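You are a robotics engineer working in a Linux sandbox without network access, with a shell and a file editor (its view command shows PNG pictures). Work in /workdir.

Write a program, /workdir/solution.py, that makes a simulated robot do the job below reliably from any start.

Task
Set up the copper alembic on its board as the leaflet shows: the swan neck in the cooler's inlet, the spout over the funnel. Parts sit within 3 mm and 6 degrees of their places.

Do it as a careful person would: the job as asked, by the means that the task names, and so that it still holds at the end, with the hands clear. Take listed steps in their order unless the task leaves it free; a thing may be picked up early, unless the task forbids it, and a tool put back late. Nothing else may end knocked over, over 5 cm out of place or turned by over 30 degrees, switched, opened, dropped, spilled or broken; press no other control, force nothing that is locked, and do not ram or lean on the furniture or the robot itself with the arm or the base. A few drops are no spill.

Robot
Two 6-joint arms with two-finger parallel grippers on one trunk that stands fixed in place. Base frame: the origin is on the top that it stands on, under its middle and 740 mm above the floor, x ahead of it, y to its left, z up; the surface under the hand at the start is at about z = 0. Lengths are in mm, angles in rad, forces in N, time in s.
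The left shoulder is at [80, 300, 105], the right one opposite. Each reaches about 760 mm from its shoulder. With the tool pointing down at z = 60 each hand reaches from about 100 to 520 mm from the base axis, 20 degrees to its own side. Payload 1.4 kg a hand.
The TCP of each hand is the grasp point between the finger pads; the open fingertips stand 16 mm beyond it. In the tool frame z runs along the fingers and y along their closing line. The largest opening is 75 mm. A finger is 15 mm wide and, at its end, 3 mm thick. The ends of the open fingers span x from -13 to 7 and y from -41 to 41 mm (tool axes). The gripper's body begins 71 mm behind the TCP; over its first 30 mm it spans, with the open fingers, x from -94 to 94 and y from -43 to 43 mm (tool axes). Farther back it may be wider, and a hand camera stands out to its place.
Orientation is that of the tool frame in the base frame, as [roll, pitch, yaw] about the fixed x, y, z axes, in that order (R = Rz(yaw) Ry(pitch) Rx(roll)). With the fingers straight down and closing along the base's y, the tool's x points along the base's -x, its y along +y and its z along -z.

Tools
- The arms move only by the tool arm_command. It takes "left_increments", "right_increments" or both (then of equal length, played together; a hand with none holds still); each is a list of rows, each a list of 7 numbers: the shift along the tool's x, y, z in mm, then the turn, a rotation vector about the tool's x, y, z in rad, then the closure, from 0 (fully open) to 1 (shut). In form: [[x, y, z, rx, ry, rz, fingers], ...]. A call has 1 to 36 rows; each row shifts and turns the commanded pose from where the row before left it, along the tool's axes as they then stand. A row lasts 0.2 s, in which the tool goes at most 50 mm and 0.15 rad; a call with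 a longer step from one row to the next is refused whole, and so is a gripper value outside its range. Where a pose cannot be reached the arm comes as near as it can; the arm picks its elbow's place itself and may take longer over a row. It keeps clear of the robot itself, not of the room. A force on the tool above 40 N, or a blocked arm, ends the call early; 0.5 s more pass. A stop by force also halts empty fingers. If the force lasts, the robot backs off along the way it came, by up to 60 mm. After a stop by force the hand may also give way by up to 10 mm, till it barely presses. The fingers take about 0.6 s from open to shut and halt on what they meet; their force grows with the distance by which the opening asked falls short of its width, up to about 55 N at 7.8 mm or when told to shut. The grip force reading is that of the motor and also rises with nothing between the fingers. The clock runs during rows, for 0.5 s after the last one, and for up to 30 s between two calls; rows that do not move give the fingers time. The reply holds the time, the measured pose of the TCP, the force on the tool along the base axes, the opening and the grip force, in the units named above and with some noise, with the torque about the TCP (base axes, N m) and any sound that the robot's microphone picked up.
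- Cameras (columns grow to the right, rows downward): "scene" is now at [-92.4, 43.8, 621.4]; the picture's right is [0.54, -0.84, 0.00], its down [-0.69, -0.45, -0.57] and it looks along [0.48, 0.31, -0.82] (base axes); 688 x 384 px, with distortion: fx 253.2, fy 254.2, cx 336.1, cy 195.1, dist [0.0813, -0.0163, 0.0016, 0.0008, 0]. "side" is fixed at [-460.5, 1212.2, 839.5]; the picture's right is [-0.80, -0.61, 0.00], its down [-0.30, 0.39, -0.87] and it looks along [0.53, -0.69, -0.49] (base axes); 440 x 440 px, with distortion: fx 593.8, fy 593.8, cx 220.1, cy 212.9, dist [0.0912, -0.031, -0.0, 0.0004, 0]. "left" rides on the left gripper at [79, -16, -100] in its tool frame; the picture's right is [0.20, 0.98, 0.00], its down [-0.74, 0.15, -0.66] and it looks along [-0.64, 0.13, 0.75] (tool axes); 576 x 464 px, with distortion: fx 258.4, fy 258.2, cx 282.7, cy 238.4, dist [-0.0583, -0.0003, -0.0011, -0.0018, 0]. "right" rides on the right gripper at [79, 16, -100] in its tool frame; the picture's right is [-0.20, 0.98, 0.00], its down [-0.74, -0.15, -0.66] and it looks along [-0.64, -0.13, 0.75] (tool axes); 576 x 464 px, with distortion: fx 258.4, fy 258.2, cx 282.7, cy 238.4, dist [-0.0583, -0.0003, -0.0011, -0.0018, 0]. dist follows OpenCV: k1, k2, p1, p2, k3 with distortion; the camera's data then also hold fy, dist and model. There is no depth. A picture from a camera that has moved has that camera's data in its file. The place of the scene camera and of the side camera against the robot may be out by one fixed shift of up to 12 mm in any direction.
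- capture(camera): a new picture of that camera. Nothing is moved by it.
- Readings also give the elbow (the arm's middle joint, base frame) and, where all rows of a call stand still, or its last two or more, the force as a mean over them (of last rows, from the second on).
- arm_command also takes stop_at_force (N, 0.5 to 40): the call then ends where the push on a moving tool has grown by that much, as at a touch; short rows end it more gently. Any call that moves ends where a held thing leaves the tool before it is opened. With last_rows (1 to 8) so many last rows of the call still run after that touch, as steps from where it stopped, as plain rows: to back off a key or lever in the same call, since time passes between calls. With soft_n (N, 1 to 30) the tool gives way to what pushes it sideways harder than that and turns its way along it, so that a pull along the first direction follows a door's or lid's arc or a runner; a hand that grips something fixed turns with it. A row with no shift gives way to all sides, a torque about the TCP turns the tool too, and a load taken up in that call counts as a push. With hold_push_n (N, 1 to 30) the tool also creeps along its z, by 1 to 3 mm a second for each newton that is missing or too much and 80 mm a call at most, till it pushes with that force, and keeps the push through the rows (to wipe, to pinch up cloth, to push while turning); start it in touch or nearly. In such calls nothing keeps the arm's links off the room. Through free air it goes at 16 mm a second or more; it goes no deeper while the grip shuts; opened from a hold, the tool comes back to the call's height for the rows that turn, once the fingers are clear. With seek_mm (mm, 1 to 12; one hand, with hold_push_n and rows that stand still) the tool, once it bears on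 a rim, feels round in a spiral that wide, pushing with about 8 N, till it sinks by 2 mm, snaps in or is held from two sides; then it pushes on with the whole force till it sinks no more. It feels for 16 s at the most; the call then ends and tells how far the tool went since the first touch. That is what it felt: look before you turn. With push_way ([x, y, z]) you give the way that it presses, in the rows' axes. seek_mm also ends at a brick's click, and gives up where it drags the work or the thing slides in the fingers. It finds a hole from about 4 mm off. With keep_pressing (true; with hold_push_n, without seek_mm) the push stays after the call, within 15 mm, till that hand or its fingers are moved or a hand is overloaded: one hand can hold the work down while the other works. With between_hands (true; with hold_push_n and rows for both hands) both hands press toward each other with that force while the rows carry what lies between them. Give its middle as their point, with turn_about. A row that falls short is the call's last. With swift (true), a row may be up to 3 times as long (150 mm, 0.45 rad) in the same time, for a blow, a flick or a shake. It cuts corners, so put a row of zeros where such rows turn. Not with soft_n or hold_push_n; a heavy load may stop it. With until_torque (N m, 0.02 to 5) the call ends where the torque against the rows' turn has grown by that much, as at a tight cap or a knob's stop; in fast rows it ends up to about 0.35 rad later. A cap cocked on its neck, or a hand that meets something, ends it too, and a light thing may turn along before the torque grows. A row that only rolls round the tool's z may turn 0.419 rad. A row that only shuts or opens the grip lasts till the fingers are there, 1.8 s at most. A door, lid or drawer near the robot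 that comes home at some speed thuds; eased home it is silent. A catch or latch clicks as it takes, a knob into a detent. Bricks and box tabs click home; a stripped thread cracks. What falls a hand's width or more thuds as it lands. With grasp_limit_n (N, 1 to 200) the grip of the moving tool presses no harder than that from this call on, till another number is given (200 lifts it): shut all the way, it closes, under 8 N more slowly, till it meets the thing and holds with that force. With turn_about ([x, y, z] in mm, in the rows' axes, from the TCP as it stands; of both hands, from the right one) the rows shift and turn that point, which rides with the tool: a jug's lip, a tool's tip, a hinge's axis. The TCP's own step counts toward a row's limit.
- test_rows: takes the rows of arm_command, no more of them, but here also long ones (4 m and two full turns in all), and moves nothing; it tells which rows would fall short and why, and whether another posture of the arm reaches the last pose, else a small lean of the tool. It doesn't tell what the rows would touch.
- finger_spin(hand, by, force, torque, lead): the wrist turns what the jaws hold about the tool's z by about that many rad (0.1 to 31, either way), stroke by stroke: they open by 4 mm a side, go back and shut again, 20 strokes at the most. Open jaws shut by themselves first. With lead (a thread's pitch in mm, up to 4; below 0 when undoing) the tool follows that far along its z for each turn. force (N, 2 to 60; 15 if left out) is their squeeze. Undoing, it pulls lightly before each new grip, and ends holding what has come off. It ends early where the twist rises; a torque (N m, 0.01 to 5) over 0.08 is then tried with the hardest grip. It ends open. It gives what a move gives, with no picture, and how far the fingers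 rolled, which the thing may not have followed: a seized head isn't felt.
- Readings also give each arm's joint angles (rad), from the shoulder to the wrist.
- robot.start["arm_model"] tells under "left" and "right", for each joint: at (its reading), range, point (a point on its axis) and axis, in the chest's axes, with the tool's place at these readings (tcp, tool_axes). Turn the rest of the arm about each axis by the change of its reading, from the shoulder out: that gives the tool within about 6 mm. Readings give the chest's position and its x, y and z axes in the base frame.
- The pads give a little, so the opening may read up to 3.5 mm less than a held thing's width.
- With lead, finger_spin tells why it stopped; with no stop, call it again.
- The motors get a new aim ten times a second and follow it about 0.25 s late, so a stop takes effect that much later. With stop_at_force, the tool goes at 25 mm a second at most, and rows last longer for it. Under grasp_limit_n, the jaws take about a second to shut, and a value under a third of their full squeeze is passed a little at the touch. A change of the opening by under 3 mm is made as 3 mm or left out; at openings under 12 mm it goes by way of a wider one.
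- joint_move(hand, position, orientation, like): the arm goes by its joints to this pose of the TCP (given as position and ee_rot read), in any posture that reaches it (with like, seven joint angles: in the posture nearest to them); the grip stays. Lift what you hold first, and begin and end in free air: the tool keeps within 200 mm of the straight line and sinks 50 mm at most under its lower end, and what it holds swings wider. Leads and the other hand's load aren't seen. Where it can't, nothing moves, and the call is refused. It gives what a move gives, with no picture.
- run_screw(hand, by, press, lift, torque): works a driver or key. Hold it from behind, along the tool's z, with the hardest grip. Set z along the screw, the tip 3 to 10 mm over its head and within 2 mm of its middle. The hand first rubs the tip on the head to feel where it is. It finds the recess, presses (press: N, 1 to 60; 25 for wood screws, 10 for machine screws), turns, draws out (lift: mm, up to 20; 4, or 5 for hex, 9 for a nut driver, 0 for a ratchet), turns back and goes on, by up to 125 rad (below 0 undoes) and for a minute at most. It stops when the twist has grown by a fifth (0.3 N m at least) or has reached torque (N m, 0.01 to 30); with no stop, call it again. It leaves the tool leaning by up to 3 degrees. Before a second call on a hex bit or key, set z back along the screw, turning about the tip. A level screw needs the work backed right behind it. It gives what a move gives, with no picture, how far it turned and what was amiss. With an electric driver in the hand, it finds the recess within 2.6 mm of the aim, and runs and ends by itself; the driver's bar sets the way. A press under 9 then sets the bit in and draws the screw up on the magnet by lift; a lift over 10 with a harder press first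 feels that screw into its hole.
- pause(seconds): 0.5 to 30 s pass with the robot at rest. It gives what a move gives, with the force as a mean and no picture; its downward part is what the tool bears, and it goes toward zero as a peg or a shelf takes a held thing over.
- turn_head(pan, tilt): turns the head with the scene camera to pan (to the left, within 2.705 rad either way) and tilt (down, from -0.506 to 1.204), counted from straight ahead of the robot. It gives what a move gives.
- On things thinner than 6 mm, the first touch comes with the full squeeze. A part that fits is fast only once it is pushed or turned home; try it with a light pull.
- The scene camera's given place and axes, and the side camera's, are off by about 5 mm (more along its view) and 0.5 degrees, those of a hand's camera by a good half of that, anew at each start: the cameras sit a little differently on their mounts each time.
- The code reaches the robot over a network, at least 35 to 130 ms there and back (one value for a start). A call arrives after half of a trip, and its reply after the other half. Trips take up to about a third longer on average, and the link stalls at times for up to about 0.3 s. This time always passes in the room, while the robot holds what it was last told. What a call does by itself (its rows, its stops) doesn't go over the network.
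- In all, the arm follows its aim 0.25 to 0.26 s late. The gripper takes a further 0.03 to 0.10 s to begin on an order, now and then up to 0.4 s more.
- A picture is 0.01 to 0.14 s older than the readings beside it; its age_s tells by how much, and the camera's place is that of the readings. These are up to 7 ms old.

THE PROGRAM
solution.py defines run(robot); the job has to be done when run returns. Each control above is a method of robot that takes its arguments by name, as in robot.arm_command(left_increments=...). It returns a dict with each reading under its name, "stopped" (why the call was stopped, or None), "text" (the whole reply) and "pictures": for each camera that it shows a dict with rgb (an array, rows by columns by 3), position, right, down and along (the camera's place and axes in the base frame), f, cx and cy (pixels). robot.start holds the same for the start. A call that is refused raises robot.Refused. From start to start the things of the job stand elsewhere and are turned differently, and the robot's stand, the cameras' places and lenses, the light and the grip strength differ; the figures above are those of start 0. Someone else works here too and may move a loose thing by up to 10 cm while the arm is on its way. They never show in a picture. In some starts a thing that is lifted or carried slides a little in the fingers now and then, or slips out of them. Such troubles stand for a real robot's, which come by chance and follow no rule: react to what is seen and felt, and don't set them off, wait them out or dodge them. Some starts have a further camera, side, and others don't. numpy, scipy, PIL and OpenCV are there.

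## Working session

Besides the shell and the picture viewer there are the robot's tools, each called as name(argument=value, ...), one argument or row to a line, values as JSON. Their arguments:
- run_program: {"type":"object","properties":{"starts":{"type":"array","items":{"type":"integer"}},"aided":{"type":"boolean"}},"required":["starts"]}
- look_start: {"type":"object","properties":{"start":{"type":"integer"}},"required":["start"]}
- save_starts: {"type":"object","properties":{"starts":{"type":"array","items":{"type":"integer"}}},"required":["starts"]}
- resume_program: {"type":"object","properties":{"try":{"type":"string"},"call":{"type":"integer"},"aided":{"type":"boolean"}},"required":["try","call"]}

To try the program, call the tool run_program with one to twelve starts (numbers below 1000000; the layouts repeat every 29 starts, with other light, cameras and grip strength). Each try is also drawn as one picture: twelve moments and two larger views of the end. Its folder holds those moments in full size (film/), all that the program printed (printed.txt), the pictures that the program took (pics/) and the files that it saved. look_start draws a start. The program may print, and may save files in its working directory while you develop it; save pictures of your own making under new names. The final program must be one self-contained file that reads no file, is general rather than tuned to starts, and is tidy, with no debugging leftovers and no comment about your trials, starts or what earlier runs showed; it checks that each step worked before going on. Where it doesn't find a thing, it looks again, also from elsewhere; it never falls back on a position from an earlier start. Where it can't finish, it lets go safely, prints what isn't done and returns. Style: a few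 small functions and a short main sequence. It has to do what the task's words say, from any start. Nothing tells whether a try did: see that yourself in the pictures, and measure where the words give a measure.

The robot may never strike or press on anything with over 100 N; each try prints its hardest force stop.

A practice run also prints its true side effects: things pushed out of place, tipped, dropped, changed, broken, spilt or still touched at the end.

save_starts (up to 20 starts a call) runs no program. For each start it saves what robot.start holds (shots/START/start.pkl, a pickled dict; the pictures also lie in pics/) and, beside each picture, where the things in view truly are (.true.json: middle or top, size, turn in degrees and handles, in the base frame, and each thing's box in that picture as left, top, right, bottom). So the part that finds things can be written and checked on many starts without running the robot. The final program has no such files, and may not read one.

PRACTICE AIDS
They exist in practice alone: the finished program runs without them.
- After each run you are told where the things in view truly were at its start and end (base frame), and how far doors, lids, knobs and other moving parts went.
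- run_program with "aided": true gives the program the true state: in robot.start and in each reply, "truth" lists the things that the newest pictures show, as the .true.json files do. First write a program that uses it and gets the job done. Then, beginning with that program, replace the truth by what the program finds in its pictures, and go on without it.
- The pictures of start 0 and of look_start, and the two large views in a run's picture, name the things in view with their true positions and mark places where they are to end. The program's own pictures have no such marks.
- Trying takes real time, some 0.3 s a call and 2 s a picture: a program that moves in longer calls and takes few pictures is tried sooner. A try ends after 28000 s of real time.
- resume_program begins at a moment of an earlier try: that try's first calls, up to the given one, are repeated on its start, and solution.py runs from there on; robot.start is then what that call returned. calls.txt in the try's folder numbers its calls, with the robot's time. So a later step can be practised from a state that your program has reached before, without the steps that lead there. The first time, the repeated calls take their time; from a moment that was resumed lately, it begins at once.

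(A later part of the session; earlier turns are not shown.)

```bash
cd /workdir; cat src/01_math.py src/02_shapes.py src/03_parts.py
```

```text
"""Assembles the copper alembic on its board.

The arms are calibrated against the board by their hand cameras, every part is found and followed by fitting
its shape to the edges in the pictures, and each is steered into its seat by sight, in the leaflet's order.
Lengths are in mm and angles in rad; poses are 4 x 4 matrices.
"""
from contextlib import contextmanager, suppress
from dataclasses import dataclass, field, replace
from functools import cache, cached_property
from itertools import islice, product

import cv2
import numpy as np
from scipy.linalg import block_diag
from scipy.ndimage import map_coordinates, minimum_filter
from scipy.spatial import ConvexHull
from scipy.spatial.transform import Rotation

RANDOM = np.random.default_rng(0)


class Trouble(Exception):
    """A step that did not work."""


# ---------------------------------------------------------------- poses

def norm(v):
    return np.linalg.norm(v, axis=-1)


def unit(v):
    return v / (norm(v)[..., None] + 1e-12)


def wrap(angle, period=2 * np.pi):
    return (angle + period / 2) % period - period / 2


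def pose(rotation=np.eye(3), position=(0, 0, 0)):
    T = np.eye(4)
    T[:3, :3], T[:3, 3] = rotation, position
    return T


def shift(x=0., y=0., z=0.):
    return pose(position=(x, y, z))


def spin(axis, angle):
    """The turn about 'x', 'y' or 'z'; an array of angles gives an array of poses."""
    j, k = {'x': (1, 2), 'y': (2, 0), 'z': (0, 1)}[axis]
    T = np.tile(np.eye(4), np.shape(angle) + (1, 1))
    T[..., j, j] = T[..., k, k] = np.cos(angle)
    T[..., k, j], T[..., j, k] = np.sin(angle), -np.sin(angle)
    return T


def inv(T):
    return np.linalg.inv(T)


def apply(T, points):
    return np.asarray(points) @ np.swapaxes(T[..., :3, :3], -1, -2) + (T[:3, 3] if T.ndim == 2 else T[..., None, :3, 3])


def to_pose(twist):
    return pose(Rotation.from_rotvec(twist[3:]).as_matrix(), twist[:3])


def to_twist(T):
    return np.r_[T[:3, 3], Rotation.from_matrix(T[:3, :3]).as_rotvec()]


def adjoint(T):
    A = block_diag(T[:3, :3], T[:3, :3])
    A[:3, 3:] = np.cross(T[:3, 3], T[:3, :3].T).T
    return A


def heading(T):
    return np.arctan2(T[1, 0], T[0, 0])


def lean(T):
    return np.arccos(np.clip(T[..., 2, 2], -1, 1))


def between(A, B, count):
    """Poses on the straight way from A to B, without A."""
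    twist = to_twist(inv(A) @ B)
    return np.array([A @ to_pose(twist * k / count) for k in range(1, count + 1)])


# ---------------------------------------------------------------- shapes
# A shape gives the signed distance of points from it, points on its skin, sets of points whose convex hulls
# cover it, and the edges that an eye sees on it. Its tone names the colours that it may show; a shape of the
# table's tone is only an obstacle.

POINT, TANGENT, OUTWARD, RIM, LABEL, WEIGHT, SHAPE = slice(0, 3), slice(3, 6), slice(6, 9), 9, 10, 11, 12


def spread(a, b, step):
    count = max(1, round(norm(b - a) / step))
    return a + np.outer((np.arange(count) + .5) / count, b - a)


def spokes(radius, step):
    angle = np.linspace(0, 2 * np.pi, max(8, int(2 * np.pi * radius / step)), endpoint=False)
    return np.c_[np.cos(angle), np.sin(angle), 0 * angle]


def line_distance(points, line):
    start, run = line[:-1], np.diff(line, axis=0)
    offset = points[..., None, :] - start
    share = np.clip((offset * run).sum(-1) / (run * run).sum(-1), 0, 1)
    return norm(offset - share[..., None] * run).min(-1)


def straight_edge(a, b, outward, rim, label, eye, step):
    tangent = unit(b - a)
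    seen = max(norm(np.cross(tangent, unit(eye - a))), .05)
    points = spread(a, b, step / seen)
    rest = np.r_[tangent, outward, rim, label, min(1, norm(b - a) * seen / step)]
    return np.c_[points, np.tile(rest, (len(points), 1))]


def round_edge(points, spoke, outward, rim, label):
    ones = np.ones(len(points))
    return np.c_[points, spoke[:, [1, 0, 2]] * (-1, 1, 0), outward, rim * ones, label * ones, ones]


class Lathe:
    """A solid of revolution about z. Its profile of (r, z) runs outwards along the bottom, up, and back."""

    def __init__(self, tone, profile):
        self.tone, self.profile = tone, np.array(profile, float)
        self.normals = unit(np.diff(self.profile, axis=0))[:, ::-1] * (1, -1)
        self.low, self.high = np.array([0, self.profile[:, 1].min() - 4]), self.profile.max(0) + 4

    @cached_property
    def table(self):
        grid = np.stack(np.meshgrid(*[np.arange(a, b + 1, .5) for a, b in zip(self.low, self.high)], indexing='ij'), -1)
        r, z, inside = grid[..., 0], grid[..., 1] + 1e-6, False
        for a, b in zip(self.profile, np.roll(self.profile, -1, 0)):
            if a[1] != b[1]:
                inside ^= ((a[1] > z) != (b[1] > z)) & (r < a[0] + (z - a[1]) * (b[0] - a[0]) / (b[1] - a[1]))
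        return line_distance(grid, self.profile) * np.where(inside, -1, 1)

    def distance(self, points):
        flat = np.stack([np.hypot(points[..., 0], points[..., 1]), points[..., 2]], -1)
        near = np.clip(flat, self.low, self.high)
        inner = map_coordinates(self.table, np.moveaxis((near - self.low) * 2, -1, 0), order=1)
        outer = norm(flat - near)
        return np.where(outer > 0, np.maximum(outer + 4, np.hypot(inner, outer)), inner)

    def skin(self, step):
        along = np.r_[0, np.cumsum(norm(np.diff(self.profile, axis=0)))]
        marks = np.arange(step / 2, along[-1], step)
        rings = zip(*[np.interp(marks, along, column) for column in self.profile.T])
        return np.vstack([spokes(r, step) * r + (0, 0, z) for r, z in rings])

    def hulls(self):
        return [np.vstack([spokes(r, r / 3 + 1) * r + (0, 0, z) for r, z in self.profile])]

    def edges(self, eye, step):
        found = []
        for i, (r, z) in enumerate(self.profile[1:-1]):
            spoke, (m, n) = spokes(r, step), self.normals[i:i + 2]
            points, below, above = spoke * r + (0, 0, z), spoke * m[0] + (0, 0, m[1]), spoke * n[0] + (0, 0, n[1])
            front = [((eye - points) * normal).sum(1) > 0 for normal in (below, above)]
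            rim = (front[0] != front[1]) & (m[0] * n[1] > m[1] * n[0])
            crease = front[0] & front[1] & (m @ n < .8)
            found.append(round_edge(points, spoke, unit(below + above), rim, 2 * i + 1)[rim | crease])
        for i, (a, b, n) in enumerate(zip(self.profile, self.profile[1:], self.normals)):
            cosine = (a[0] - n[1] * (eye[2] - a[1]) / n[0]) / (norm(eye[:2]) + 1e-6) if n[0] > .05 else 1
            for sign in (1, -1) if abs(cosine) < 1 else ():
                angle = np.arctan2(eye[1], eye[0]) + sign * np.arccos(cosine)
                lifted = [np.array([r * np.cos(angle), r * np.sin(angle), z]) for r, z in (a, b, n)]
                found.append(straight_edge(*lifted, 1, 2 * i, eye, step))
        return np.vstack(found)


class Pipe:
    """A round rod along a line of points."""

    def __init__(self, tone, radius, line):
        self.tone, self.radius, self.line = tone, radius, np.array(line, float)

    def distance(self, points):
        return line_distance(points, self.line) - self.radius

    def skin(self, step):
        middle = np.vstack([spread(a, b, step) for a, b in zip(self.line, self.line[1:])] + [self.line[-1:]])
        return np.vstack([middle + side * self.radius for side in np.r_[np.eye(3)[:2], -np.eye(3)[:2]]])

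    def hulls(self):
        ball = unit(np.array(box(*[(-1, 0, 1)] * 3))) * self.radius
        return [np.linspace(a + ball, b + ball, 5).reshape(-1, 3) for a, b in zip(self.line, self.line[1:])]

    def edges(self, eye, step):
        found = []
        for i, (a, b) in enumerate(zip(self.line, self.line[1:])):
            tangent = unit(b - a)
            toward = eye - a - (eye - a) @ tangent * tangent
            cosine = min(1, self.radius / norm(toward))
            for sign in (1, -1):
                n = cosine * unit(toward) + sign * np.sqrt(1 - cosine ** 2) * np.cross(tangent, unit(toward))
                found.append(straight_edge(a + self.radius * n, b + self.radius * n, n, 1, i, eye, step))
        return np.vstack(found)


class Block:
    """The convex hull of some corners, with round holes (x, y, radius, depth) in its top."""

    def __init__(self, tone, corners, holes=()):
        hull = ConvexHull(corners)
        self.tone, self.holes, self.corners, self.top = tone, holes, hull.points, hull.points[:, 2].max()
        self.planes, normal = np.unique(hull.equations.round(6), axis=0), hull.equations[:, :3]
        self.lines = [(*hull.points[np.delete(hull.simplices[i], k)], normal[i], normal[j])
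                      for i, neighbours in enumerate(hull.neighbors) for k, j in enumerate(neighbours)
                      if i < j and normal[i] @ normal[j] < .999]

    def distance(self, points):
        distance = (points @ self.planes[:, :3].T + self.planes[:, 3]).max(-1)
        for x, y, radius, depth in self.holes:
            distance = np.maximum(distance, np.minimum(radius - norm(points[..., :2] - (x, y)), points[..., 2] - self.top + depth))
        return distance

    def skin(self, step):
        low, high = self.corners.min(0), self.corners.max(0)
        grid = np.stack(np.meshgrid(*[np.linspace(a, b, int((b - a) / step) + 2) for a, b in zip(low, high)]), -1).reshape(-1, 3)
        heights = grid @ self.planes[:, :3].T + self.planes[:, 3]
        points = grid - heights.max(1, keepdims=True) * self.planes[heights.argmax(1), :3]
        return points[(np.abs(heights.max(1)) < step / 2) & (np.abs(self.distance(points)) < .5)]

    def hulls(self):
        return [np.vstack([np.linspace(a, b, 5) for a, b, _, _ in self.lines])]

    def edges(self, eye, step):
        found = [np.zeros((0, SHAPE))]
        for i, (a, b, m, n) in enumerate(self.lines):
            fronts = int((eye - a) @ m > 0) + int((eye - a) @ n > 0)
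            if fronts:
                found.append(straight_edge(a, b, unit(m + n), fronts == 1, i, eye, 1.5 * step))
        for i, (x, y, radius, _) in enumerate(self.holes if eye[2] > self.top else ()):
            spoke = spokes(radius, step)
            found.append(round_edge(spoke * radius + (x, y, self.top), spoke, unit((0, 0, 1) - spoke), 0, 100 + i))
        return np.vstack(found)


def box(xs, ys, zs):
    return [(x, y, z) for x in xs for y in ys for z in zs]


class Body:
    """Shapes that move together."""

    def __init__(self, *shapes):
        self.shapes = shapes

    @cached_property
    def bounds(self):
        points = np.vstack([shape.corners if isinstance(shape, Block) else shape.skin(2) for shape in self.shapes])
        return points.min(0) - 1, points.max(0) + 1

    @cached_property
    def middle(self):
        return sum(self.bounds) / 2

    @cached_property
    def radius(self):
        return norm(self.bounds[1] - self.middle)

    @cached_property
    def skin(self):
        return np.vstack([shape.skin(9) for shape in self.shapes])

    @cached_property
    def details(self):
        """What is not round about it."""
        return Body(*[shape for shape in self.shapes if not isinstance(shape, Lathe)])

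    def distance(self, points, within=50):
        """Signed distances, exact only up to `within`."""
        distance = norm(points - np.clip(points, *self.bounds))
        near = distance <= within
        if near.any():
            distance[near] = np.min([shape.distance(points[near]) for shape in self.shapes], axis=0)
        return distance

    def edges(self, eye, step):
        found = {i: shape.edges(eye, step) for i, shape in enumerate(self.shapes) if shape.tone != 'table'}
        return np.vstack([np.c_[edges, np.full(len(edges), i)] for i, edges in found.items()])


# ---------------------------------------------------------------- the things of the job

@dataclass(frozen=True)
class Grip:
    """Where the pads meet a part: their middle in its frame, the width there, and the opening to come with."""
    y: float
    z: float
    width: float
    opening: float = 75.
    merit: float = 1.
    roll: float = 0.                # the closing line's angle to the level


@dataclass(eq=False)
class Kind:
    """What is known of a thing beforehand."""
    body: Body
    symmetry: int = 1               # how many turns about the upright look the same; 0 if it is round
    support: str = None             # the thing on which it is to sit,
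    seat: tuple = None              # where on that,
    depth: float = 0.               # and how deep it enters there
    grips: tuple = ()
    squeeze: float = 40.
    holds: tuple = ()               # further grips for when it has fallen over
    stances: tuple = (shift(),)     # the poses in which it can rest on the table
    feet: tuple = ((0, 0, 0),)      # the points that have to meet their places
    home: tuple = None              # the rest in which it is kept, and its pose there
    facing: bool = False            # whether it always faces the robot
    stray: float = 600.             # how far to the side of the board it is looked for
    twins: int = 1                  # how many turns only its details tell apart
    blind: tuple = ()               # directions from which its turn does not show
    mirrors: bool = False           # whether it mirrors the table, so that its edges are faint

    @cached_property
    def fallen(self):
        """The poses in which it comes to rest on its side or head."""
        skin = np.vstack([shape.skin(2) for shape in self.body.shapes])
        poses = spin('y', np.radians(np.c_[0:181:1.5])) @ self.turns(120 // (self.symmetry or 1))
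        lowest = (poses[..., 2, :3] @ skin[ConvexHull(skin).vertices].T).min(-1)
        height = poses[..., 2, :3] @ skin.mean(0) - lowest
        stable = height == minimum_filter(height, 11, mode=('nearest', 'wrap'))
        stable[:15], stable[-1, 1:] = False, False
        return tuple(shift(z=-z) @ T for z, T in zip(lowest[stable], poses[stable]))

    def turns(self, count):
        """So many turns about its axis that its symmetry tells apart."""
        return spin('z', np.arange(count) * 2 * np.pi / count / self.symmetry if self.symmetry else np.zeros(1))


def turned(tone, *numbers):
    return Lathe(tone, np.reshape(numbers, (-1, 2)))


BOARD_TOP = 23.
ANY = 'blue brass copper dark grey wood'
LEGS = [(42 * np.cos(angle), 42 * np.sin(angle)) for angle in np.radians([30, 150, 270])]
HOLES = [(-70, 20, 26, 8), (75, 20, 12.3, 14), (75, -37, 21, 8)] + [(x - 70, y + 20, 4.2, 12) for x, y in LEGS]
STEPS = [Block('table', box((x - 8, x + 8), ys, (0, z))) for x in (0, 65)
         for ys, z in (((-93, -57), 160), ((-57, -7), 122), ((-7, 43), 84), ((43, 93), 46))]
PEGS = [Pipe('table', 3, [(x, y, z), (x, y, z + 21)]) for x in (0, 65) for y, z in ((-75, 160), (-32, 122))]
PHIALS = [Pipe(ANY, radius, [(x, y, low), (x, y, high)]) for x in (-185, -123, -61) for y in (0, 60, 120, 180)
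          for radius, low, high in ((13.7, 3, 46), (9.8, 60, 74))]
TRAY = Block('copper wood', box((-203, 13), (230, 522), (0, 20.5)))
CARD = [(x + thickness, y, z) for x, z in ((-96, 0), (39, 265)) for thickness in (0, 3) for y in (-210, 210)]

KINDS = {
    'board': Kind(Body(Block('wood', box((-135, 135), (-75, 75), (0, BOARD_TOP)), HOLES)), twins=2),
    'leaflet': Kind(Body(Block('grey', CARD)), facing=True, stray=250),
    'other kit': Kind(Body(*STEPS, *PEGS, *PHIALS, TRAY, Block('table', np.add(CARD, (170, 370, 0)))), facing=True, stray=750),
    'helmet rest': Kind(Body(Block('wood brass', box((-80, 80), (-33, 33), (0, 40)))), 2),
    'glass rest': Kind(Body(Block('wood brass', box((-55, 55), (-25, 25), (0, 40)))), 2),
    'burner': Kind(
        Body(turned('grey', 0, 0, 23.4, 0, 24.9, 1.5, 24.9, 26.1, 21.4, 31.6, 18.3, 33.6, 8.9, 36.3, 8.9, 42.2, 3.1, 44.7, 3.1, 50.5, 1.9, 52.2, 0, 52.2)),
        0, 'board', (-70, 20, 15), 8, (Grip(0, 28, 50, 70), Grip(0, 28, 50, 61, .5), Grip(0, 52, 18, 32, .25)),
        holds=(Grip(0, 14, 50, 70),), mirrors=True),
    'tripod': Kind(
        Body(turned('dark', 33.2, 76, 33.2, 72.2, 46.8, 72.2, 46.8, 80, 33.2, 80, 33.2, 76),
             *[Pipe('dark grey', 3.3, [(x, y, 2), (x, y, 72)]) for x, y in LEGS]),
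        3, 'board', (-70, 20, 11), 12, (Grip(39, 77, 16, 42), Grip(-39, 77, 16, 42)), 60,
        (Grip(41, 76, 8, 36, .6, np.pi / 2), Grip(-42, 35, 6.6, 36, .4)), feet=[(x, y, 0) for x, y in LEGS], twins=24),
    'pot': Kind(
        Body(turned('copper', 0, 0, 28, 0, 31.4, 3.1, 31.4, 8.1, 41.8, 8.1, 45.5, 14, 49.1, 24, 50.4, 30, 50.2, 36, 49.2, 42, 47.7, 48,
                    44.8, 53, 41.6, 58, 36.1, 64.6, 27.8, 70.2, 27.8, 91.8, 25.5, 91.8, 25.5, 10, 0, 10)),
        0, 'tripod', (0, 0, 72), 8, (Grip(0, 90, 55),), holds=(Grip(0, 82, 55), Grip(0, 0, 63, merit=.5))),
    'sieve': Kind(
        Body(turned('brass', 0, 0, 20.8, 0, 23.6, 3, 23.6, 16, 27.5, 16, 27.5, 19, 2.9, 19, 2.9, 30, 6.8, 30, 6.8, 41, 5.4, 42, 0, 42)),
        0, 'pot', (0, 0, 76), 16, (Grip(0, 39.5, 14, 44),), holds=(Grip(0, 14, 55, merit=.6),)),
    'column': Kind(
        Body(turned('copper', 23.2, 40, 23.2, 12, 29, 12, 29, 0, 32.4, 0, 32.4, 16, 25.9, 22, 25.9, 62.2, 23.2, 62.2, 23.2, 40)),
        0, 'pot', (0, 0, 83), 12, (Grip(0, 50, 52),), holds=(Grip(0, 36, 52), Grip(0, 10, 65, merit=.5))),
    'pillar': Kind(
        Body(turned('wood copper brass', 0, 0, 10.3, 0, 11.7, 1.5, 11.7, 14.5, 15.8, 14.5, 15.8, 22.6, 10.9, 33.4, 12.8, 58, 11, 83.7, 16, 92, 16, 104, 0, 104),
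             turned('brass', 0, 103.5, 7.9, 103.5, 7.9, 114.5, 6.4, 116, 0, 116)),
        0, 'board', (75, 20, 9), 14, (Grip(0, 102, 32, 62),), holds=(Grip(0, 58, 25, 55),), home=('helmet rest', shift(55, 0, 26))),
    'bottle': Kind(
        Body(turned('blue dark', 0, 0, 19.8, 0, 19.8, 37.2, 8.9, 49.3, 8.9, 59.7, 6.1, 59.7, 6.1, 30, 0, 30)),
        0, 'board', (75, -37, 15), 8, (Grip(0, 32, 40, 68), Grip(0, 32, 40, 53, .5), Grip(0, 61, 18, 32, .3)),
        holds=(Grip(0, 18, 40, 68),)),
    'funnel': Kind(
        Body(turned('grey', 0, 0, 2.3, 0, 4.1, 1.6, 4.1, 20.5, 9, 20.5, 9, 23.7, 19.2, 36.7, 19.2, 44.2, 17.2, 44.2, 17.2, 37, 2, 23.5, 0, 23.5)),
        0, 'bottle', (0, 0, 40), 20, (Grip(0, 44, 38, 64),), 20, (Grip(0, 39, 38, 64), Grip(0, 6, 8.2, 36, .6)), (),
        home=('glass rest', shift(30, 0, 20))),
    'cooler': Kind(
        Body(turned('copper', 0, 0, 29.4, 0, 29.4, 80.2, 26.4, 80.2, 26.4, 14, 0, 14),
             turned('brass', 0, 82.4, 9, 82.4, 9, 100.3, 7, 100.3, 7, 85, 0, 85),
             Pipe('brass', 2.5, [(0, -28, 28.5), (0, -54.5, 24.5), (0, -57.3, 20), (0, -57.3, 10)])),
        1, 'pillar', (0, 0, 104), 12, (Grip(0, 64, 58),), holds=(Grip(0, 40, 58),), twins=60, blind=[(1, 0, 0)]),
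    'helmet': Kind(
        Body(turned('copper', 0, 4, 19, 4, 21.3, 5.8, 21.3, 14, 26.8, 14, 26.8, 17.8, 28.8, 28, 26, 39.6, 20.6, 46, 14.9, 51.6, 10.3, 54.1,
                    10.3, 66, 6.4, 66, 6.4, 10, 0, 10),
             Pipe('copper wood', 3.8, [(20, 0, 35.1), (41, 0, 54.3), (49, 0, 59.3), (58, 0, 59.8), (131, 0, 38.4), (139, 0, 33.9),
                                       (143.9, 0, 27), (145.3, 0, 21.6), (145.3, 0, -10)])),
        1, 'column', (0, 0, 48), 14, (Grip(0, 33, 57), Grip(0, 70, 21, 44)), holds=(Grip(0, 24, 57), Grip(0, 61, 21, 44, .6)),
        stances=(shift(z=-1.8) @ spin('y', -.104), shift(z=19.6) @ spin('y', .045)),
        feet=[(0, 0, 0), (145, 0, -13)], home=('helmet rest', shift(-45, 0, 26) @ spin('z', .436))),
    'thermometer': Kind(
        Body(turned('grey', 0, 45, 3.7, 45, 3.7, 97, 2, 100, 0, 100),
             turned('copper', 0, 0, 1.6, 0, 2.9, 1, 2.9, 20, 4.9, 20, 6.2, 21.3, 6.2, 32, 8.9, 32, 8.9, 46, 0, 46)),
        0, 'helmet', (0, 0, 34), 32, (Grip(0, 51, 18, 44), Grip(0, 68, 7.4, 40), Grip(0, 92, 7.4, 36, .3)), 15,
        (Grip(0, 40, 18, 44),), (), home=('glass rest', shift(30, 0, 8))),
}
ORDER = ('burner', 'tripod', 'pot', 'sieve', 'column', 'pillar', 'bottle', 'funnel', 'cooler', 'helmet', 'thermometer')
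```

```bash
cd /workdir; cat src/04_kin.py src/05_picture.py src/05b_colour.py
```

```text
# ---------------------------------------------------------------- the robot's build

SIDE = {'left': 1, 'right': -1}
LOWEST = np.array([-2.583, -1.535, .48, -1.535, .035, -2.059])
HIGHEST = np.array([3.019, 2.059, 3.054, 1.535, 3.106, 2.059])
PARKED = np.array([0, -.7, 1.7, .5, np.pi / 2, 0])
UPPER_ARM, FOREARM, FOREARM_BEND, WRIST, HAND, HAND_OFFSET = 264., 245., 60., 74., 166.3, 44.
OPENING = 75.


def links(hand, q):
    """The frames of the six links, the tool last, for joint angles of any leading shape."""
    side, q = SIDE[hand], np.moveaxis(np.asarray(q), -1, 0)
    frames = [shift(60, 300 * side, 105) @ spin('z', -side * q[0])]
    for step in (shift(x=20) @ spin('y', q[1]), shift(z=UPPER_ARM) @ spin('y', q[2]),
                 shift(-FOREARM_BEND, 0, FOREARM) @ spin('y', q[3]),
                 shift(z=WRIST) @ spin('x', side * (np.pi / 2 - q[4])),
                 spin('z', -side * q[5]) @ shift(HAND_OFFSET, 0, HAND)):
        frames.append(frames[-1] @ step)
    return np.array(frames)


def joint_angles(hand, T):
    """The joint angles for tool poses of any leading shape; the elbow is straight, and so out of range, where they are too far."""
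    side = SIDE[hand]
    x, y, z = np.moveaxis((T @ (-HAND_OFFSET, 0, -HAND, 1))[..., :3] - (60, 300 * side, 105), -1, 0)
    yaw = np.arctan2(y, x)
    R = spin('z', -yaw) @ T
    pitch = (np.arctan2(R[..., 0, 2], R[..., 2, 2]) + 1) % (2 * np.pi) - 1
    swing = -np.arcsin(np.clip(R[..., 1, 2], -1, 1))
    R = spin('x', -swing) @ spin('y', -pitch) @ R
    out, up = np.hypot(x, y) - 20 - WRIST * np.sin(pitch), z - WRIST * np.cos(pitch)
    length = np.hypot(FOREARM, FOREARM_BEND)
    cosine = (out ** 2 + up ** 2 - UPPER_ARM ** 2 - length ** 2) / (2 * UPPER_ARM * length)
    bend = np.arccos(np.clip(cosine, -1, 1))
    shoulder = np.arctan2(out, up) - np.arctan2(length * np.sin(bend), UPPER_ARM + length * np.cos(bend))
    elbow = bend + np.arctan2(FOREARM_BEND, FOREARM)
    return np.stack([-side * yaw, shoulder, elbow, pitch - shoulder - elbow, np.pi / 2 - side * swing,
                     -side * np.arctan2(R[..., 1, 0], R[..., 0, 0])], -1)


def slack(q):
    """How far the joints are from their ends, and the wrist from the first joint's axis, where the arm cannot steer."""
    upper, fore, wrist = np.moveaxis(np.cumsum(q[..., 1:4], -1), -1, 0)
    radius = 20 + UPPER_ARM * np.sin(upper) + FOREARM * np.sin(fore) - FOREARM_BEND * np.cos(fore) + WRIST * np.sin(wrist)
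    return np.minimum(np.minimum(q - LOWEST, HIGHEST - q).min(-1), (radius - 20) / 300)


def aim(azimuth, tilt):
    """The tool's turn with its fingers tilted from straight down toward the azimuth, closing level."""
    return spin('z', azimuth) @ spin('y', np.pi - tilt)


def weight_torques(hand, frames):
    """The arm's own weight as torques on joints 2 to 5, in N m."""
    masses = [(1, (0, 0, 130), 1.5), (2, (-50, 0, 120), 1.), (3, (0, 0, 60), .8), (5, (-44, 0, -110), .8)]
    axes = [frames[1][..., :3, 1], frames[2][..., :3, 1], frames[3][..., :3, 1], -SIDE[hand] * frames[4][..., :3, 0]]
    torques = np.zeros(frames.shape[1:-2] + (4,))
    for link, centre, mass in masses:
        for j, axis in enumerate(axes[:link]):
            arm = (frames[link] @ (*centre, 1))[..., :3] - frames[j + 1][..., :3, 3]
            torques[..., j] += .00981 * mass * (arm[..., 0] * axis[..., 1] - arm[..., 1] * axis[..., 0])
    return torques


@cache
def fingers(width):
    """Both fingers at this opening, from cross sections (z, near x, far x, thickness, gap)."""
    sections = [(14.2, 7.5, -4.7, 2.5, 0), (-12.6, 8, -27.4, 6.8, .6), (-52, 8.2, -63.5, 23, 2.5)]
    blocks = []
    for side in (1, -1):
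        cuts = [[(x, side * (width / 2 + y), z) for x, y in ((near, gap), (near, thick), (far, gap), (.7 * far + .3 * near, gap + 2.5))]
                for z, near, far, thick, gap in sections]
        blocks += [Block('dark', cuts[0] + cuts[1]), Block('dark', cuts[1] + cuts[2])]
    return Body(*blocks)


PALM = Body(Block('dark', box((-96, 12), (-64, 64), (-90, -52))))


@cache
def hand_body(hand):
    """The hand behind its fingers, with the stick that carries the camera."""
    y = -16 * SIDE[hand]
    return Body(*PALM.shapes, Pipe('dark', 36, [(-44, 0, -170), (-44, 0, -100)]), Pipe('dark', 9, [(-20, 0, -122), (65, y, -114)]),
                Pipe('dark', 20, [(78, y, -112), (86, y, -112)]))


def beads(a, b, radius, step):
    a, b = np.array(a, float), np.array(b, float)
    points = np.linspace(a, b, int(norm(b - a) / step) + 2)
    return np.c_[points, np.full(len(points), radius)]


ARM_BALLS = {1: beads((0, 0, 110), (0, 0, 264), 46, 50),
             2: np.vstack([beads((-60, 0, 0), (-60, 0, 245), 42, 45)]),
             3: np.array([(-62, 0, 74, 44), (0, 0, 74, 40)], float)}


@cache
def hand_balls(hand, width):
    """Balls (x, y, z, radius) in the tool's frame that cover the hand and its camera."""
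    balls = [beads((-44, 0, -170), (-44, 0, -100), 34, 25), beads((-20, 0, -122), (65, -16 * SIDE[hand], -114), 9, 15),
             [(82, -16 * SIDE[hand], -112, 22)]]
    balls += [beads((x, -36, -78), (x, 36, -78), 18, 18) for x in (-80, -56, -32, -8)]
    for side in (1, -1):
        y = side * width / 2
        balls += [beads((x, y + side * 1.5, 13), (x2, y + side * 4, -12), 2, 4) for x, x2 in ((6, 6), (1, -10), (-3.5, -25))]
        balls += [beads((x, y + side * 4.5, -16), (x2, y + side * 13, -54), 4.5, 7) for x, x2 in ((4, 4), (-12, -30), (-26, -60))]
        balls += [beads((2, y + side * 11, -30), (2, y + side * 21, -54), 5, 8), beads((0, y + side * 14, -64), (-84, y + side * 14, -64), 12, 14)]
    return np.vstack(balls)


FOOT = Body(Block('dark', box((-38, 38), (-102, 102), (0, 8))), Lathe('dark', [(0, 0), (45, 0), (45, 60), (62, 70), (62, 150), (0, 150)]))
POST = Body(Lathe('dark', [(0, 0), (60, 0), (60, 50), (48, 60), (48, 120), (0, 120)]), Pipe('dark', 28, [(0, 0, 80), (-160, 0, 400), (-120, 0, 640)]))
TRUNK = [(POST, shift()), (FOOT, shift(60, 300)), (FOOT, shift(60, -300))]

# The room round the feet and round an upper arm into which the robot lets no hand.
FOOT_GUARD = Body(Pipe('dark', 43, [(0, -72, 35), (0, 72, 35)]), Pipe('dark', 74, [(0, 0, 0), (0, 0, 80)]))
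ARM_GUARD = Body(Pipe('dark', 35, [(0, 0, 0), (0, 0, UPPER_ARM)]))
GUARDS = [(FOOT_GUARD, T) for _, T in TRUNK[1:]]
# ---------------------------------------------------------------- fitting shapes to the edges in a picture

class Picture:
    def __init__(self, data):
        axes = Rotation.from_matrix(np.c_[data['right'], data['down'], data['along']]).as_matrix()
        self.given, self.rgb = pose(axes, data['position']), data['rgb']
        self.focal, self.centre = np.array([data['f'], data.get('fy', data['f'])]), np.array([data['cx'], data['cy']])
        self.distortion, self.size = data.get('dist', np.zeros(5)), np.array(self.rgb.shape[1::-1])
        self.image = cv2.GaussianBlur(self.rgb.astype('f4'), (0, 0), .6)

    def project(self, points):
        depth = np.maximum(points[..., 2], 5)
        x, y = points[..., 0] / depth, points[..., 1] / depth
        k1, k2, p1, p2, k3 = self.distortion
        rr = np.minimum(x * x + y * y, 4)
        gain = 1 + rr * (k1 + rr * (k2 + rr * k3))
        bent = [x * gain + 2 * p1 * x * y + p2 * (rr + 2 * x * x), y * gain + p1 * (rr + 2 * y * y) + 2 * p2 * x * y]
        return np.stack(bent, -1) * self.focal + self.centre

    def shows(self, points):
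        pixels = self.project(points)
        return (points[..., 2] > 15) & ((pixels > 3) & (pixels < self.size - 4)).all(-1)

    def covered(self, bodies):
        """The pixels taken by (body, pose in the camera's frame) pairs."""
        mask = np.zeros(self.size[::-1], 'u1')
        for points in (apply(T, hull) for body, T in bodies for shape in body.shapes for hull in shape.hulls()):
            points = points[points[:, 2] > .2 * norm(points)]
            if len(points):
                cv2.fillConvexPoly(mask, cv2.convexHull(self.project(points).round().astype('i4')), 1)
        return cv2.dilate(mask, None) > 0

    @cached_property
    def grain(self):
        """The direction of the edges as (cos, sin) of twice their angle, of length 1 on a clear edge."""
        light = np.log(cv2.GaussianBlur(self.image, (0, 0), .7) + 30)
        dx, dy = cv2.Sobel(light, -1, 1, 0) / 8, cv2.Sobel(light, -1, 0, 1) / 8
        xx, yy, xy = (dx * dx).sum(2), (dy * dy).sum(2), (dx * dy).sum(2)
        return np.dstack([xx - yy, 2 * xy]) / (xx + yy + 4e-4 + 1.5 * cv2.GaussianBlur(xx + yy, (0, 0), 2))[..., None] * 2

    def agreement(self, pixels, normals, blur):
        """How well each row of pixels lies on edges with these normals."""
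        low = np.clip(pixels.min((0, 1)) - 4 * blur - 2, 0, self.size - 2).astype(int)
        high = np.clip(pixels.max((0, 1)) + 4 * blur + 3, 2, self.size).astype(int)
        grain = cv2.GaussianBlur(self.grain[low[1]:high[1], low[0]:high[0]], (0, 0), blur)
        wanted = np.stack([normals[..., 0] ** 2 - normals[..., 1] ** 2, 2 * normals[..., 0] * normals[..., 1]], -1).astype('f4')
        return (cv2.remap(grain, (pixels - low).astype('f4'), None, cv2.INTER_LINEAR) * wanted).sum(2).mean(1)

    def crossings(self, pixels, normals, reach):
        """Where edges cross the normal through each pixel, and their contrast."""
        steps, across = np.arange(-reach - 1, reach + 1.1, .5), normals[:, None, ::-1] * (1, -1)
        line = pixels[:, None] + steps[:, None] * normals[:, None]
        colour = sum(cv2.remap(self.image, (line + k * across).astype('f4'), None, cv2.INTER_CUBIC,
                               borderMode=cv2.BORDER_REPLICATE) for k in (-1, 0, 1)) / 3
        slope = norm(colour[:, 2:] - colour[:, :-2])
        before, here, after = slope[:, :-2], slope[:, 1:-1], slope[:, 2:]
        peak = (here > before) & (here >= after)
        where = steps[2:-2] + peak * .25 * (before - after) / np.minimum(before - 2 * here + after, -1e-6)
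        return where, peak * here / (colour[:, 2:-2].mean(2) + 30)


def unhidden(points, bodies, margin=0.):
    """Which points, in the camera's frame, are not behind any of the (body, pose) pairs."""
    seen, ways, depth = np.ones(len(points), bool), unit(points), norm(points)
    for body, T in bodies:
        middle = apply(T, body.middle)
        first = np.maximum(depth - ways @ middle - body.radius, 1.5)
        last = np.minimum(depth - ways @ middle + body.radius, depth)
        near = seen & (norm(np.cross(ways, middle)) < body.radius + margin) & (first < last)
        if near.any():
            steps = first[near, None] + np.outer((last - first)[near], np.linspace(0, 1, 52) ** 1.5)
            rays = points[near, None] - ways[near, None] * steps[..., None]
            seen[near] = (body.distance(apply(inv(T), rays), margin) > np.minimum(margin, steps / 20) - .12).all(1)
    return seen


def outline(picture, body, T, others=(), spacing=3.):
    """The edges of a body at pose T, in the camera's frame, that the picture should show."""
    eye = inv(T)[:3, 3]
    edges = body.edges(eye, spacing * max(norm(eye - body.middle), 60) / picture.focal[0])
    edges = edges[picture.shows(apply(T, edges[:, POINT]))]
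    edges = edges[unhidden(apply(T, edges[:, POINT] + .15 * edges[:, OUTWARD]), [(body, T)])]
    return edges[unhidden(apply(T, edges[:, POINT] + .15 * edges[:, OUTWARD]), others, 1.5)]


def linearise(picture, edges, T):
    """The edges' pixels, their outward normals, and the pixels' change with a twist of the pose."""
    points = apply(T, edges[:, POINT])
    pixels = picture.project(points)
    slope = np.stack([(picture.project(points + step / 100) - pixels) * 100 for step in np.eye(3)], -1)
    tangent, outward = [np.einsum('nij,nj->ni', slope, edges[:, k] @ T[:3, :3].T) for k in (TANGENT, OUTWARD)]
    normals = unit(tangent)[:, ::-1] * (1, -1)
    normals *= np.where((normals * outward).sum(1) < 0, -1, 1)[:, None]
    return pixels, normals, np.concatenate([slope, np.cross(points[:, None], slope)], -1)


def search(picture, pixels, normals, motion, covariance):
    """The few twists, likely under the covariance, that best lay the pixels on edges."""
    values, vectors = np.linalg.eigh(covariance)
    root = vectors * np.sqrt(np.maximum(values, 0))
    _, spans, modes = np.linalg.svd((motion @ root).reshape(-1, 6) / np.sqrt(len(pixels)), full_matrices=False)
    count = max(1, (spans > .4).sum())
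    spans, basis = spans[:count], root @ modes[:count].T
    moves = (motion @ basis).reshape(-1, count).T.astype('f4')
    tries = RANDOM.normal(size=(3000 if spans[0] > 4 else 600, count)) * 1.3
    tries[0], blur = 0, np.clip(spans[0] / 4, 1, 4)
    for keep in (20, 20, 20, 8, 5, 3):
        moved = pixels + (tries.astype('f4') @ moves).reshape(len(tries), -1, 2)
        scores = picture.agreement(moved, normals, round(2 * blur) / 2) * np.exp(-.02 * norm(tries) ** 2)
        best, rest = [], tries[np.argsort(-scores)[:400]]
        while len(rest) and len(best) < keep:
            best.append(rest[0])
            rest = rest[norm((rest - rest[0]) * spans) > 1.5 * blur]
        jitter = RANDOM.normal(size=(30, len(best), count)) * np.minimum(.8 * blur / spans, .7)
        jitter[0] = 0
        tries, blur = (best + jitter).reshape(-1, count), max(1, .7 * blur)
    return np.array(best) @ basis.T


def nearest_crossing(where, contrast, expected, tolerance):
    weights = (contrast > .015) * contrast / (contrast + .05) * np.exp(-.5 * ((where - expected[:, None]) / tolerance) ** 2)
    choice = np.arange(len(where)), weights.argmax(1)
    return where[choice], weights[choice]


@dataclass
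class Match:
    """A pose in the camera's frame, the share of its edges that the picture bears out, their count and information."""
    T: np.ndarray
    quality: float = 0.
    count: float = 0.
    information: np.ndarray = None


def turned_back(body, edges, angle):
    """A body's edges after it has turned about its axis, which leaves those of its round shapes where they were."""
    stay, edges = np.array([isinstance(shape, Lathe) for shape in body.shapes])[edges[:, SHAPE].astype(int)], edges.copy()
    edges[stay, :RIM] = apply(spin('z', -angle), edges[stay, :RIM].reshape(-1, 3)).reshape(-1, RIM)
    return edges


def refine(picture, body, edges, T, expected, covariance):
    prior, back = inv(covariance), inv(T)
    for tolerance in (2., 1.4, 1., .7, .6):
        pixels, normals, motion = linearise(picture, turned_back(body, edges, heading(back @ T)), T)
        slope, twist = np.einsum('ni,nij->nj', normals, motion), np.zeros(6)
        crossings, away = picture.crossings(pixels, normals, max(3, int(3 * tolerance))), to_twist(T @ inv(expected))
        for _ in range(4):
            offsets, weights = nearest_crossing(*crossings, slope @ twist, tolerance)
            weights *= edges[:, WEIGHT]
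            weighted = slope.T * weights / tolerance ** 2
            twist = np.linalg.solve(weighted @ slope + prior, weighted @ offsets - prior @ away)
        T = to_pose(twist) @ T
    return Match(T, weights.sum() / edges[:, WEIGHT].sum(), edges[:, WEIGHT].sum(), weighted @ slope)


def track(picture, body, expected, covariance, others=(), usable=None):
    """Fits a body to the picture, starting from its expected pose in the camera's frame."""
    def edges_at(T):
        edges = outline(picture, body, T, others)
        return edges[usable(edges)] if usable else edges

    edges, matches = edges_at(expected), [Match(expected)]
    if len(edges) < 6:
        return matches[0]
    covariance = covariance + np.diag([.1] * 3 + [1e-4] * 3) ** 2
    pixels, normals, motion = linearise(picture, edges, expected)
    doubt = np.sqrt(np.einsum('nij,jk,nik->n', motion, covariance, motion).mean())
    for twist in search(picture, pixels, normals, motion, covariance) if doubt > 1.2 else [np.zeros(6)]:
        match = Match(to_pose(twist) @ expected)
        for _ in range(2 if doubt > 4 else 1):
            edges = edges_at(match.T) if doubt > 1.2 else edges
            match = refine(picture, body, edges, match.T, expected, covariance) if len(edges) >= 6 else Match(expected)
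        matches.append(match)
    return max(matches, key=lambda match: match.quality)


def detail_evidence(picture, body, T, others):
    """By how many edge points a picture speaks for the turn of a body that is round but for its details."""
    swing = adjoint(T) * (1, 1, .5, 0, 0, .025)
    match = track(picture, body.details, T, swing @ swing.T, others + [(body, T)])
    return match.count * (match.quality - .3)


# ---------------------------------------------------------------- telling things by their colours

# Red and blue against green, and brightness, as logarithms relative to the table top: (mean, spread).
TONES = {'table': ((0, 0, -.08), (.03, .05, .3)), 'wood': ((.13, -.08, -.3), (.05, .08, .3)),
         'copper': ((.5, -.25, -.85), (.2, .2, .6)), 'brass': ((.12, -.38, -.35), (.05, .14, .3)),
         'grey': ((-.07, .21, -.05), (.04, .07, .25)), 'dark': ((-.06, .2, -1.1), (.04, .12, .4)),
         'blue': ((-.25, .7, -1.2), (.12, .25, .5))}
CELL = 5.
FIELD = np.stack(np.meshgrid(np.arange(-20, 720, CELL), np.arange(-820, 1300, CELL), [0.], indexing='ij'), -1)[:, :, 0]


@cache
def probes(body):
    """(points, tones) pairs: a body should show its own tones, or at least not the table, which should show round it."""
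    random, inside = np.random.default_rng(0), []
    for shape in body.shapes:
        skin = shape.skin(4)
        inside += [(point, shape.tone) for point in random.choice(skin, int(len(skin) ** .5)) if shape.tone != 'table']
    points, tones = zip(*inside[::1 + len(inside) // 130])
    around = random.choice(points, 1500) + random.normal(size=(1500, 3)) * 12
    around = around[(np.abs(body.distance(around) - 13) < 5) & (around[:, 2] > 0)][:60]
    return (points, tones), (points[::2], [ANY] * len(points[::2])), (around, ['table'] * len(around))


class Colours:
    """How likely it is that each pixel of a shot has each tone.
    What known bodies cover counts as table, and so does the wood of those on which a thing may lie."""

    def __init__(self, shot, known, grounds=()):
        self.picture, self.covered = shot.picture, shot.picture.covered(known)
        red, green, blue = np.moveaxis(np.log(shot.picture.image + 8), -1, 0)
        colours, table = np.dstack([red - green, blue - green, green]), apply(inv(shot.pose), FIELD[20:110:2, 70:280:2])
        columns, rows = shot.picture.project(table[shot.picture.shows(table)]).astype(int).T
        bare = colours[rows, columns][~self.covered[rows, columns]]
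        colours = colours - np.median(bare if len(bare) > 30 else colours.reshape(-1, 3), axis=0)
        odds = np.array([(1 + np.square(colours - mean) @ (.1 / width ** 2)) ** -6.5 / width.prod()
                         for mean, width in np.float32(list(TONES.values()))])
        self.maps = {tone: np.where(self.covered, tone == 'table', odd).astype('f2') for tone, odd in zip(TONES, odds / (odds.sum(0) + .2))}
        ground = self.maps['wood'] * shot.picture.covered(grounds)
        self.maps['table'], self.maps['wood'] = self.maps['table'] + ground, self.maps['wood'] - ground

    def image(self, tones):
        return sum(self.maps[tone].astype('f4') for tone in tones.split())

    def share(self, body, T):
        """How much of a body at pose T, in the camera's frame, shows its own tones."""
        points, tones = probes(body)[0]
        pixels = np.clip(self.picture.project(apply(T, points)).round().astype(int), 0, self.picture.size - 1)
        alike = [sum(float(self.maps[name][row, column]) for name in tone.split())
                 for (column, row), tone in zip(pixels, tones) if not self.covered[row, column]]
        return (sum(alike) + 1) / (len(alike) + 2)
```

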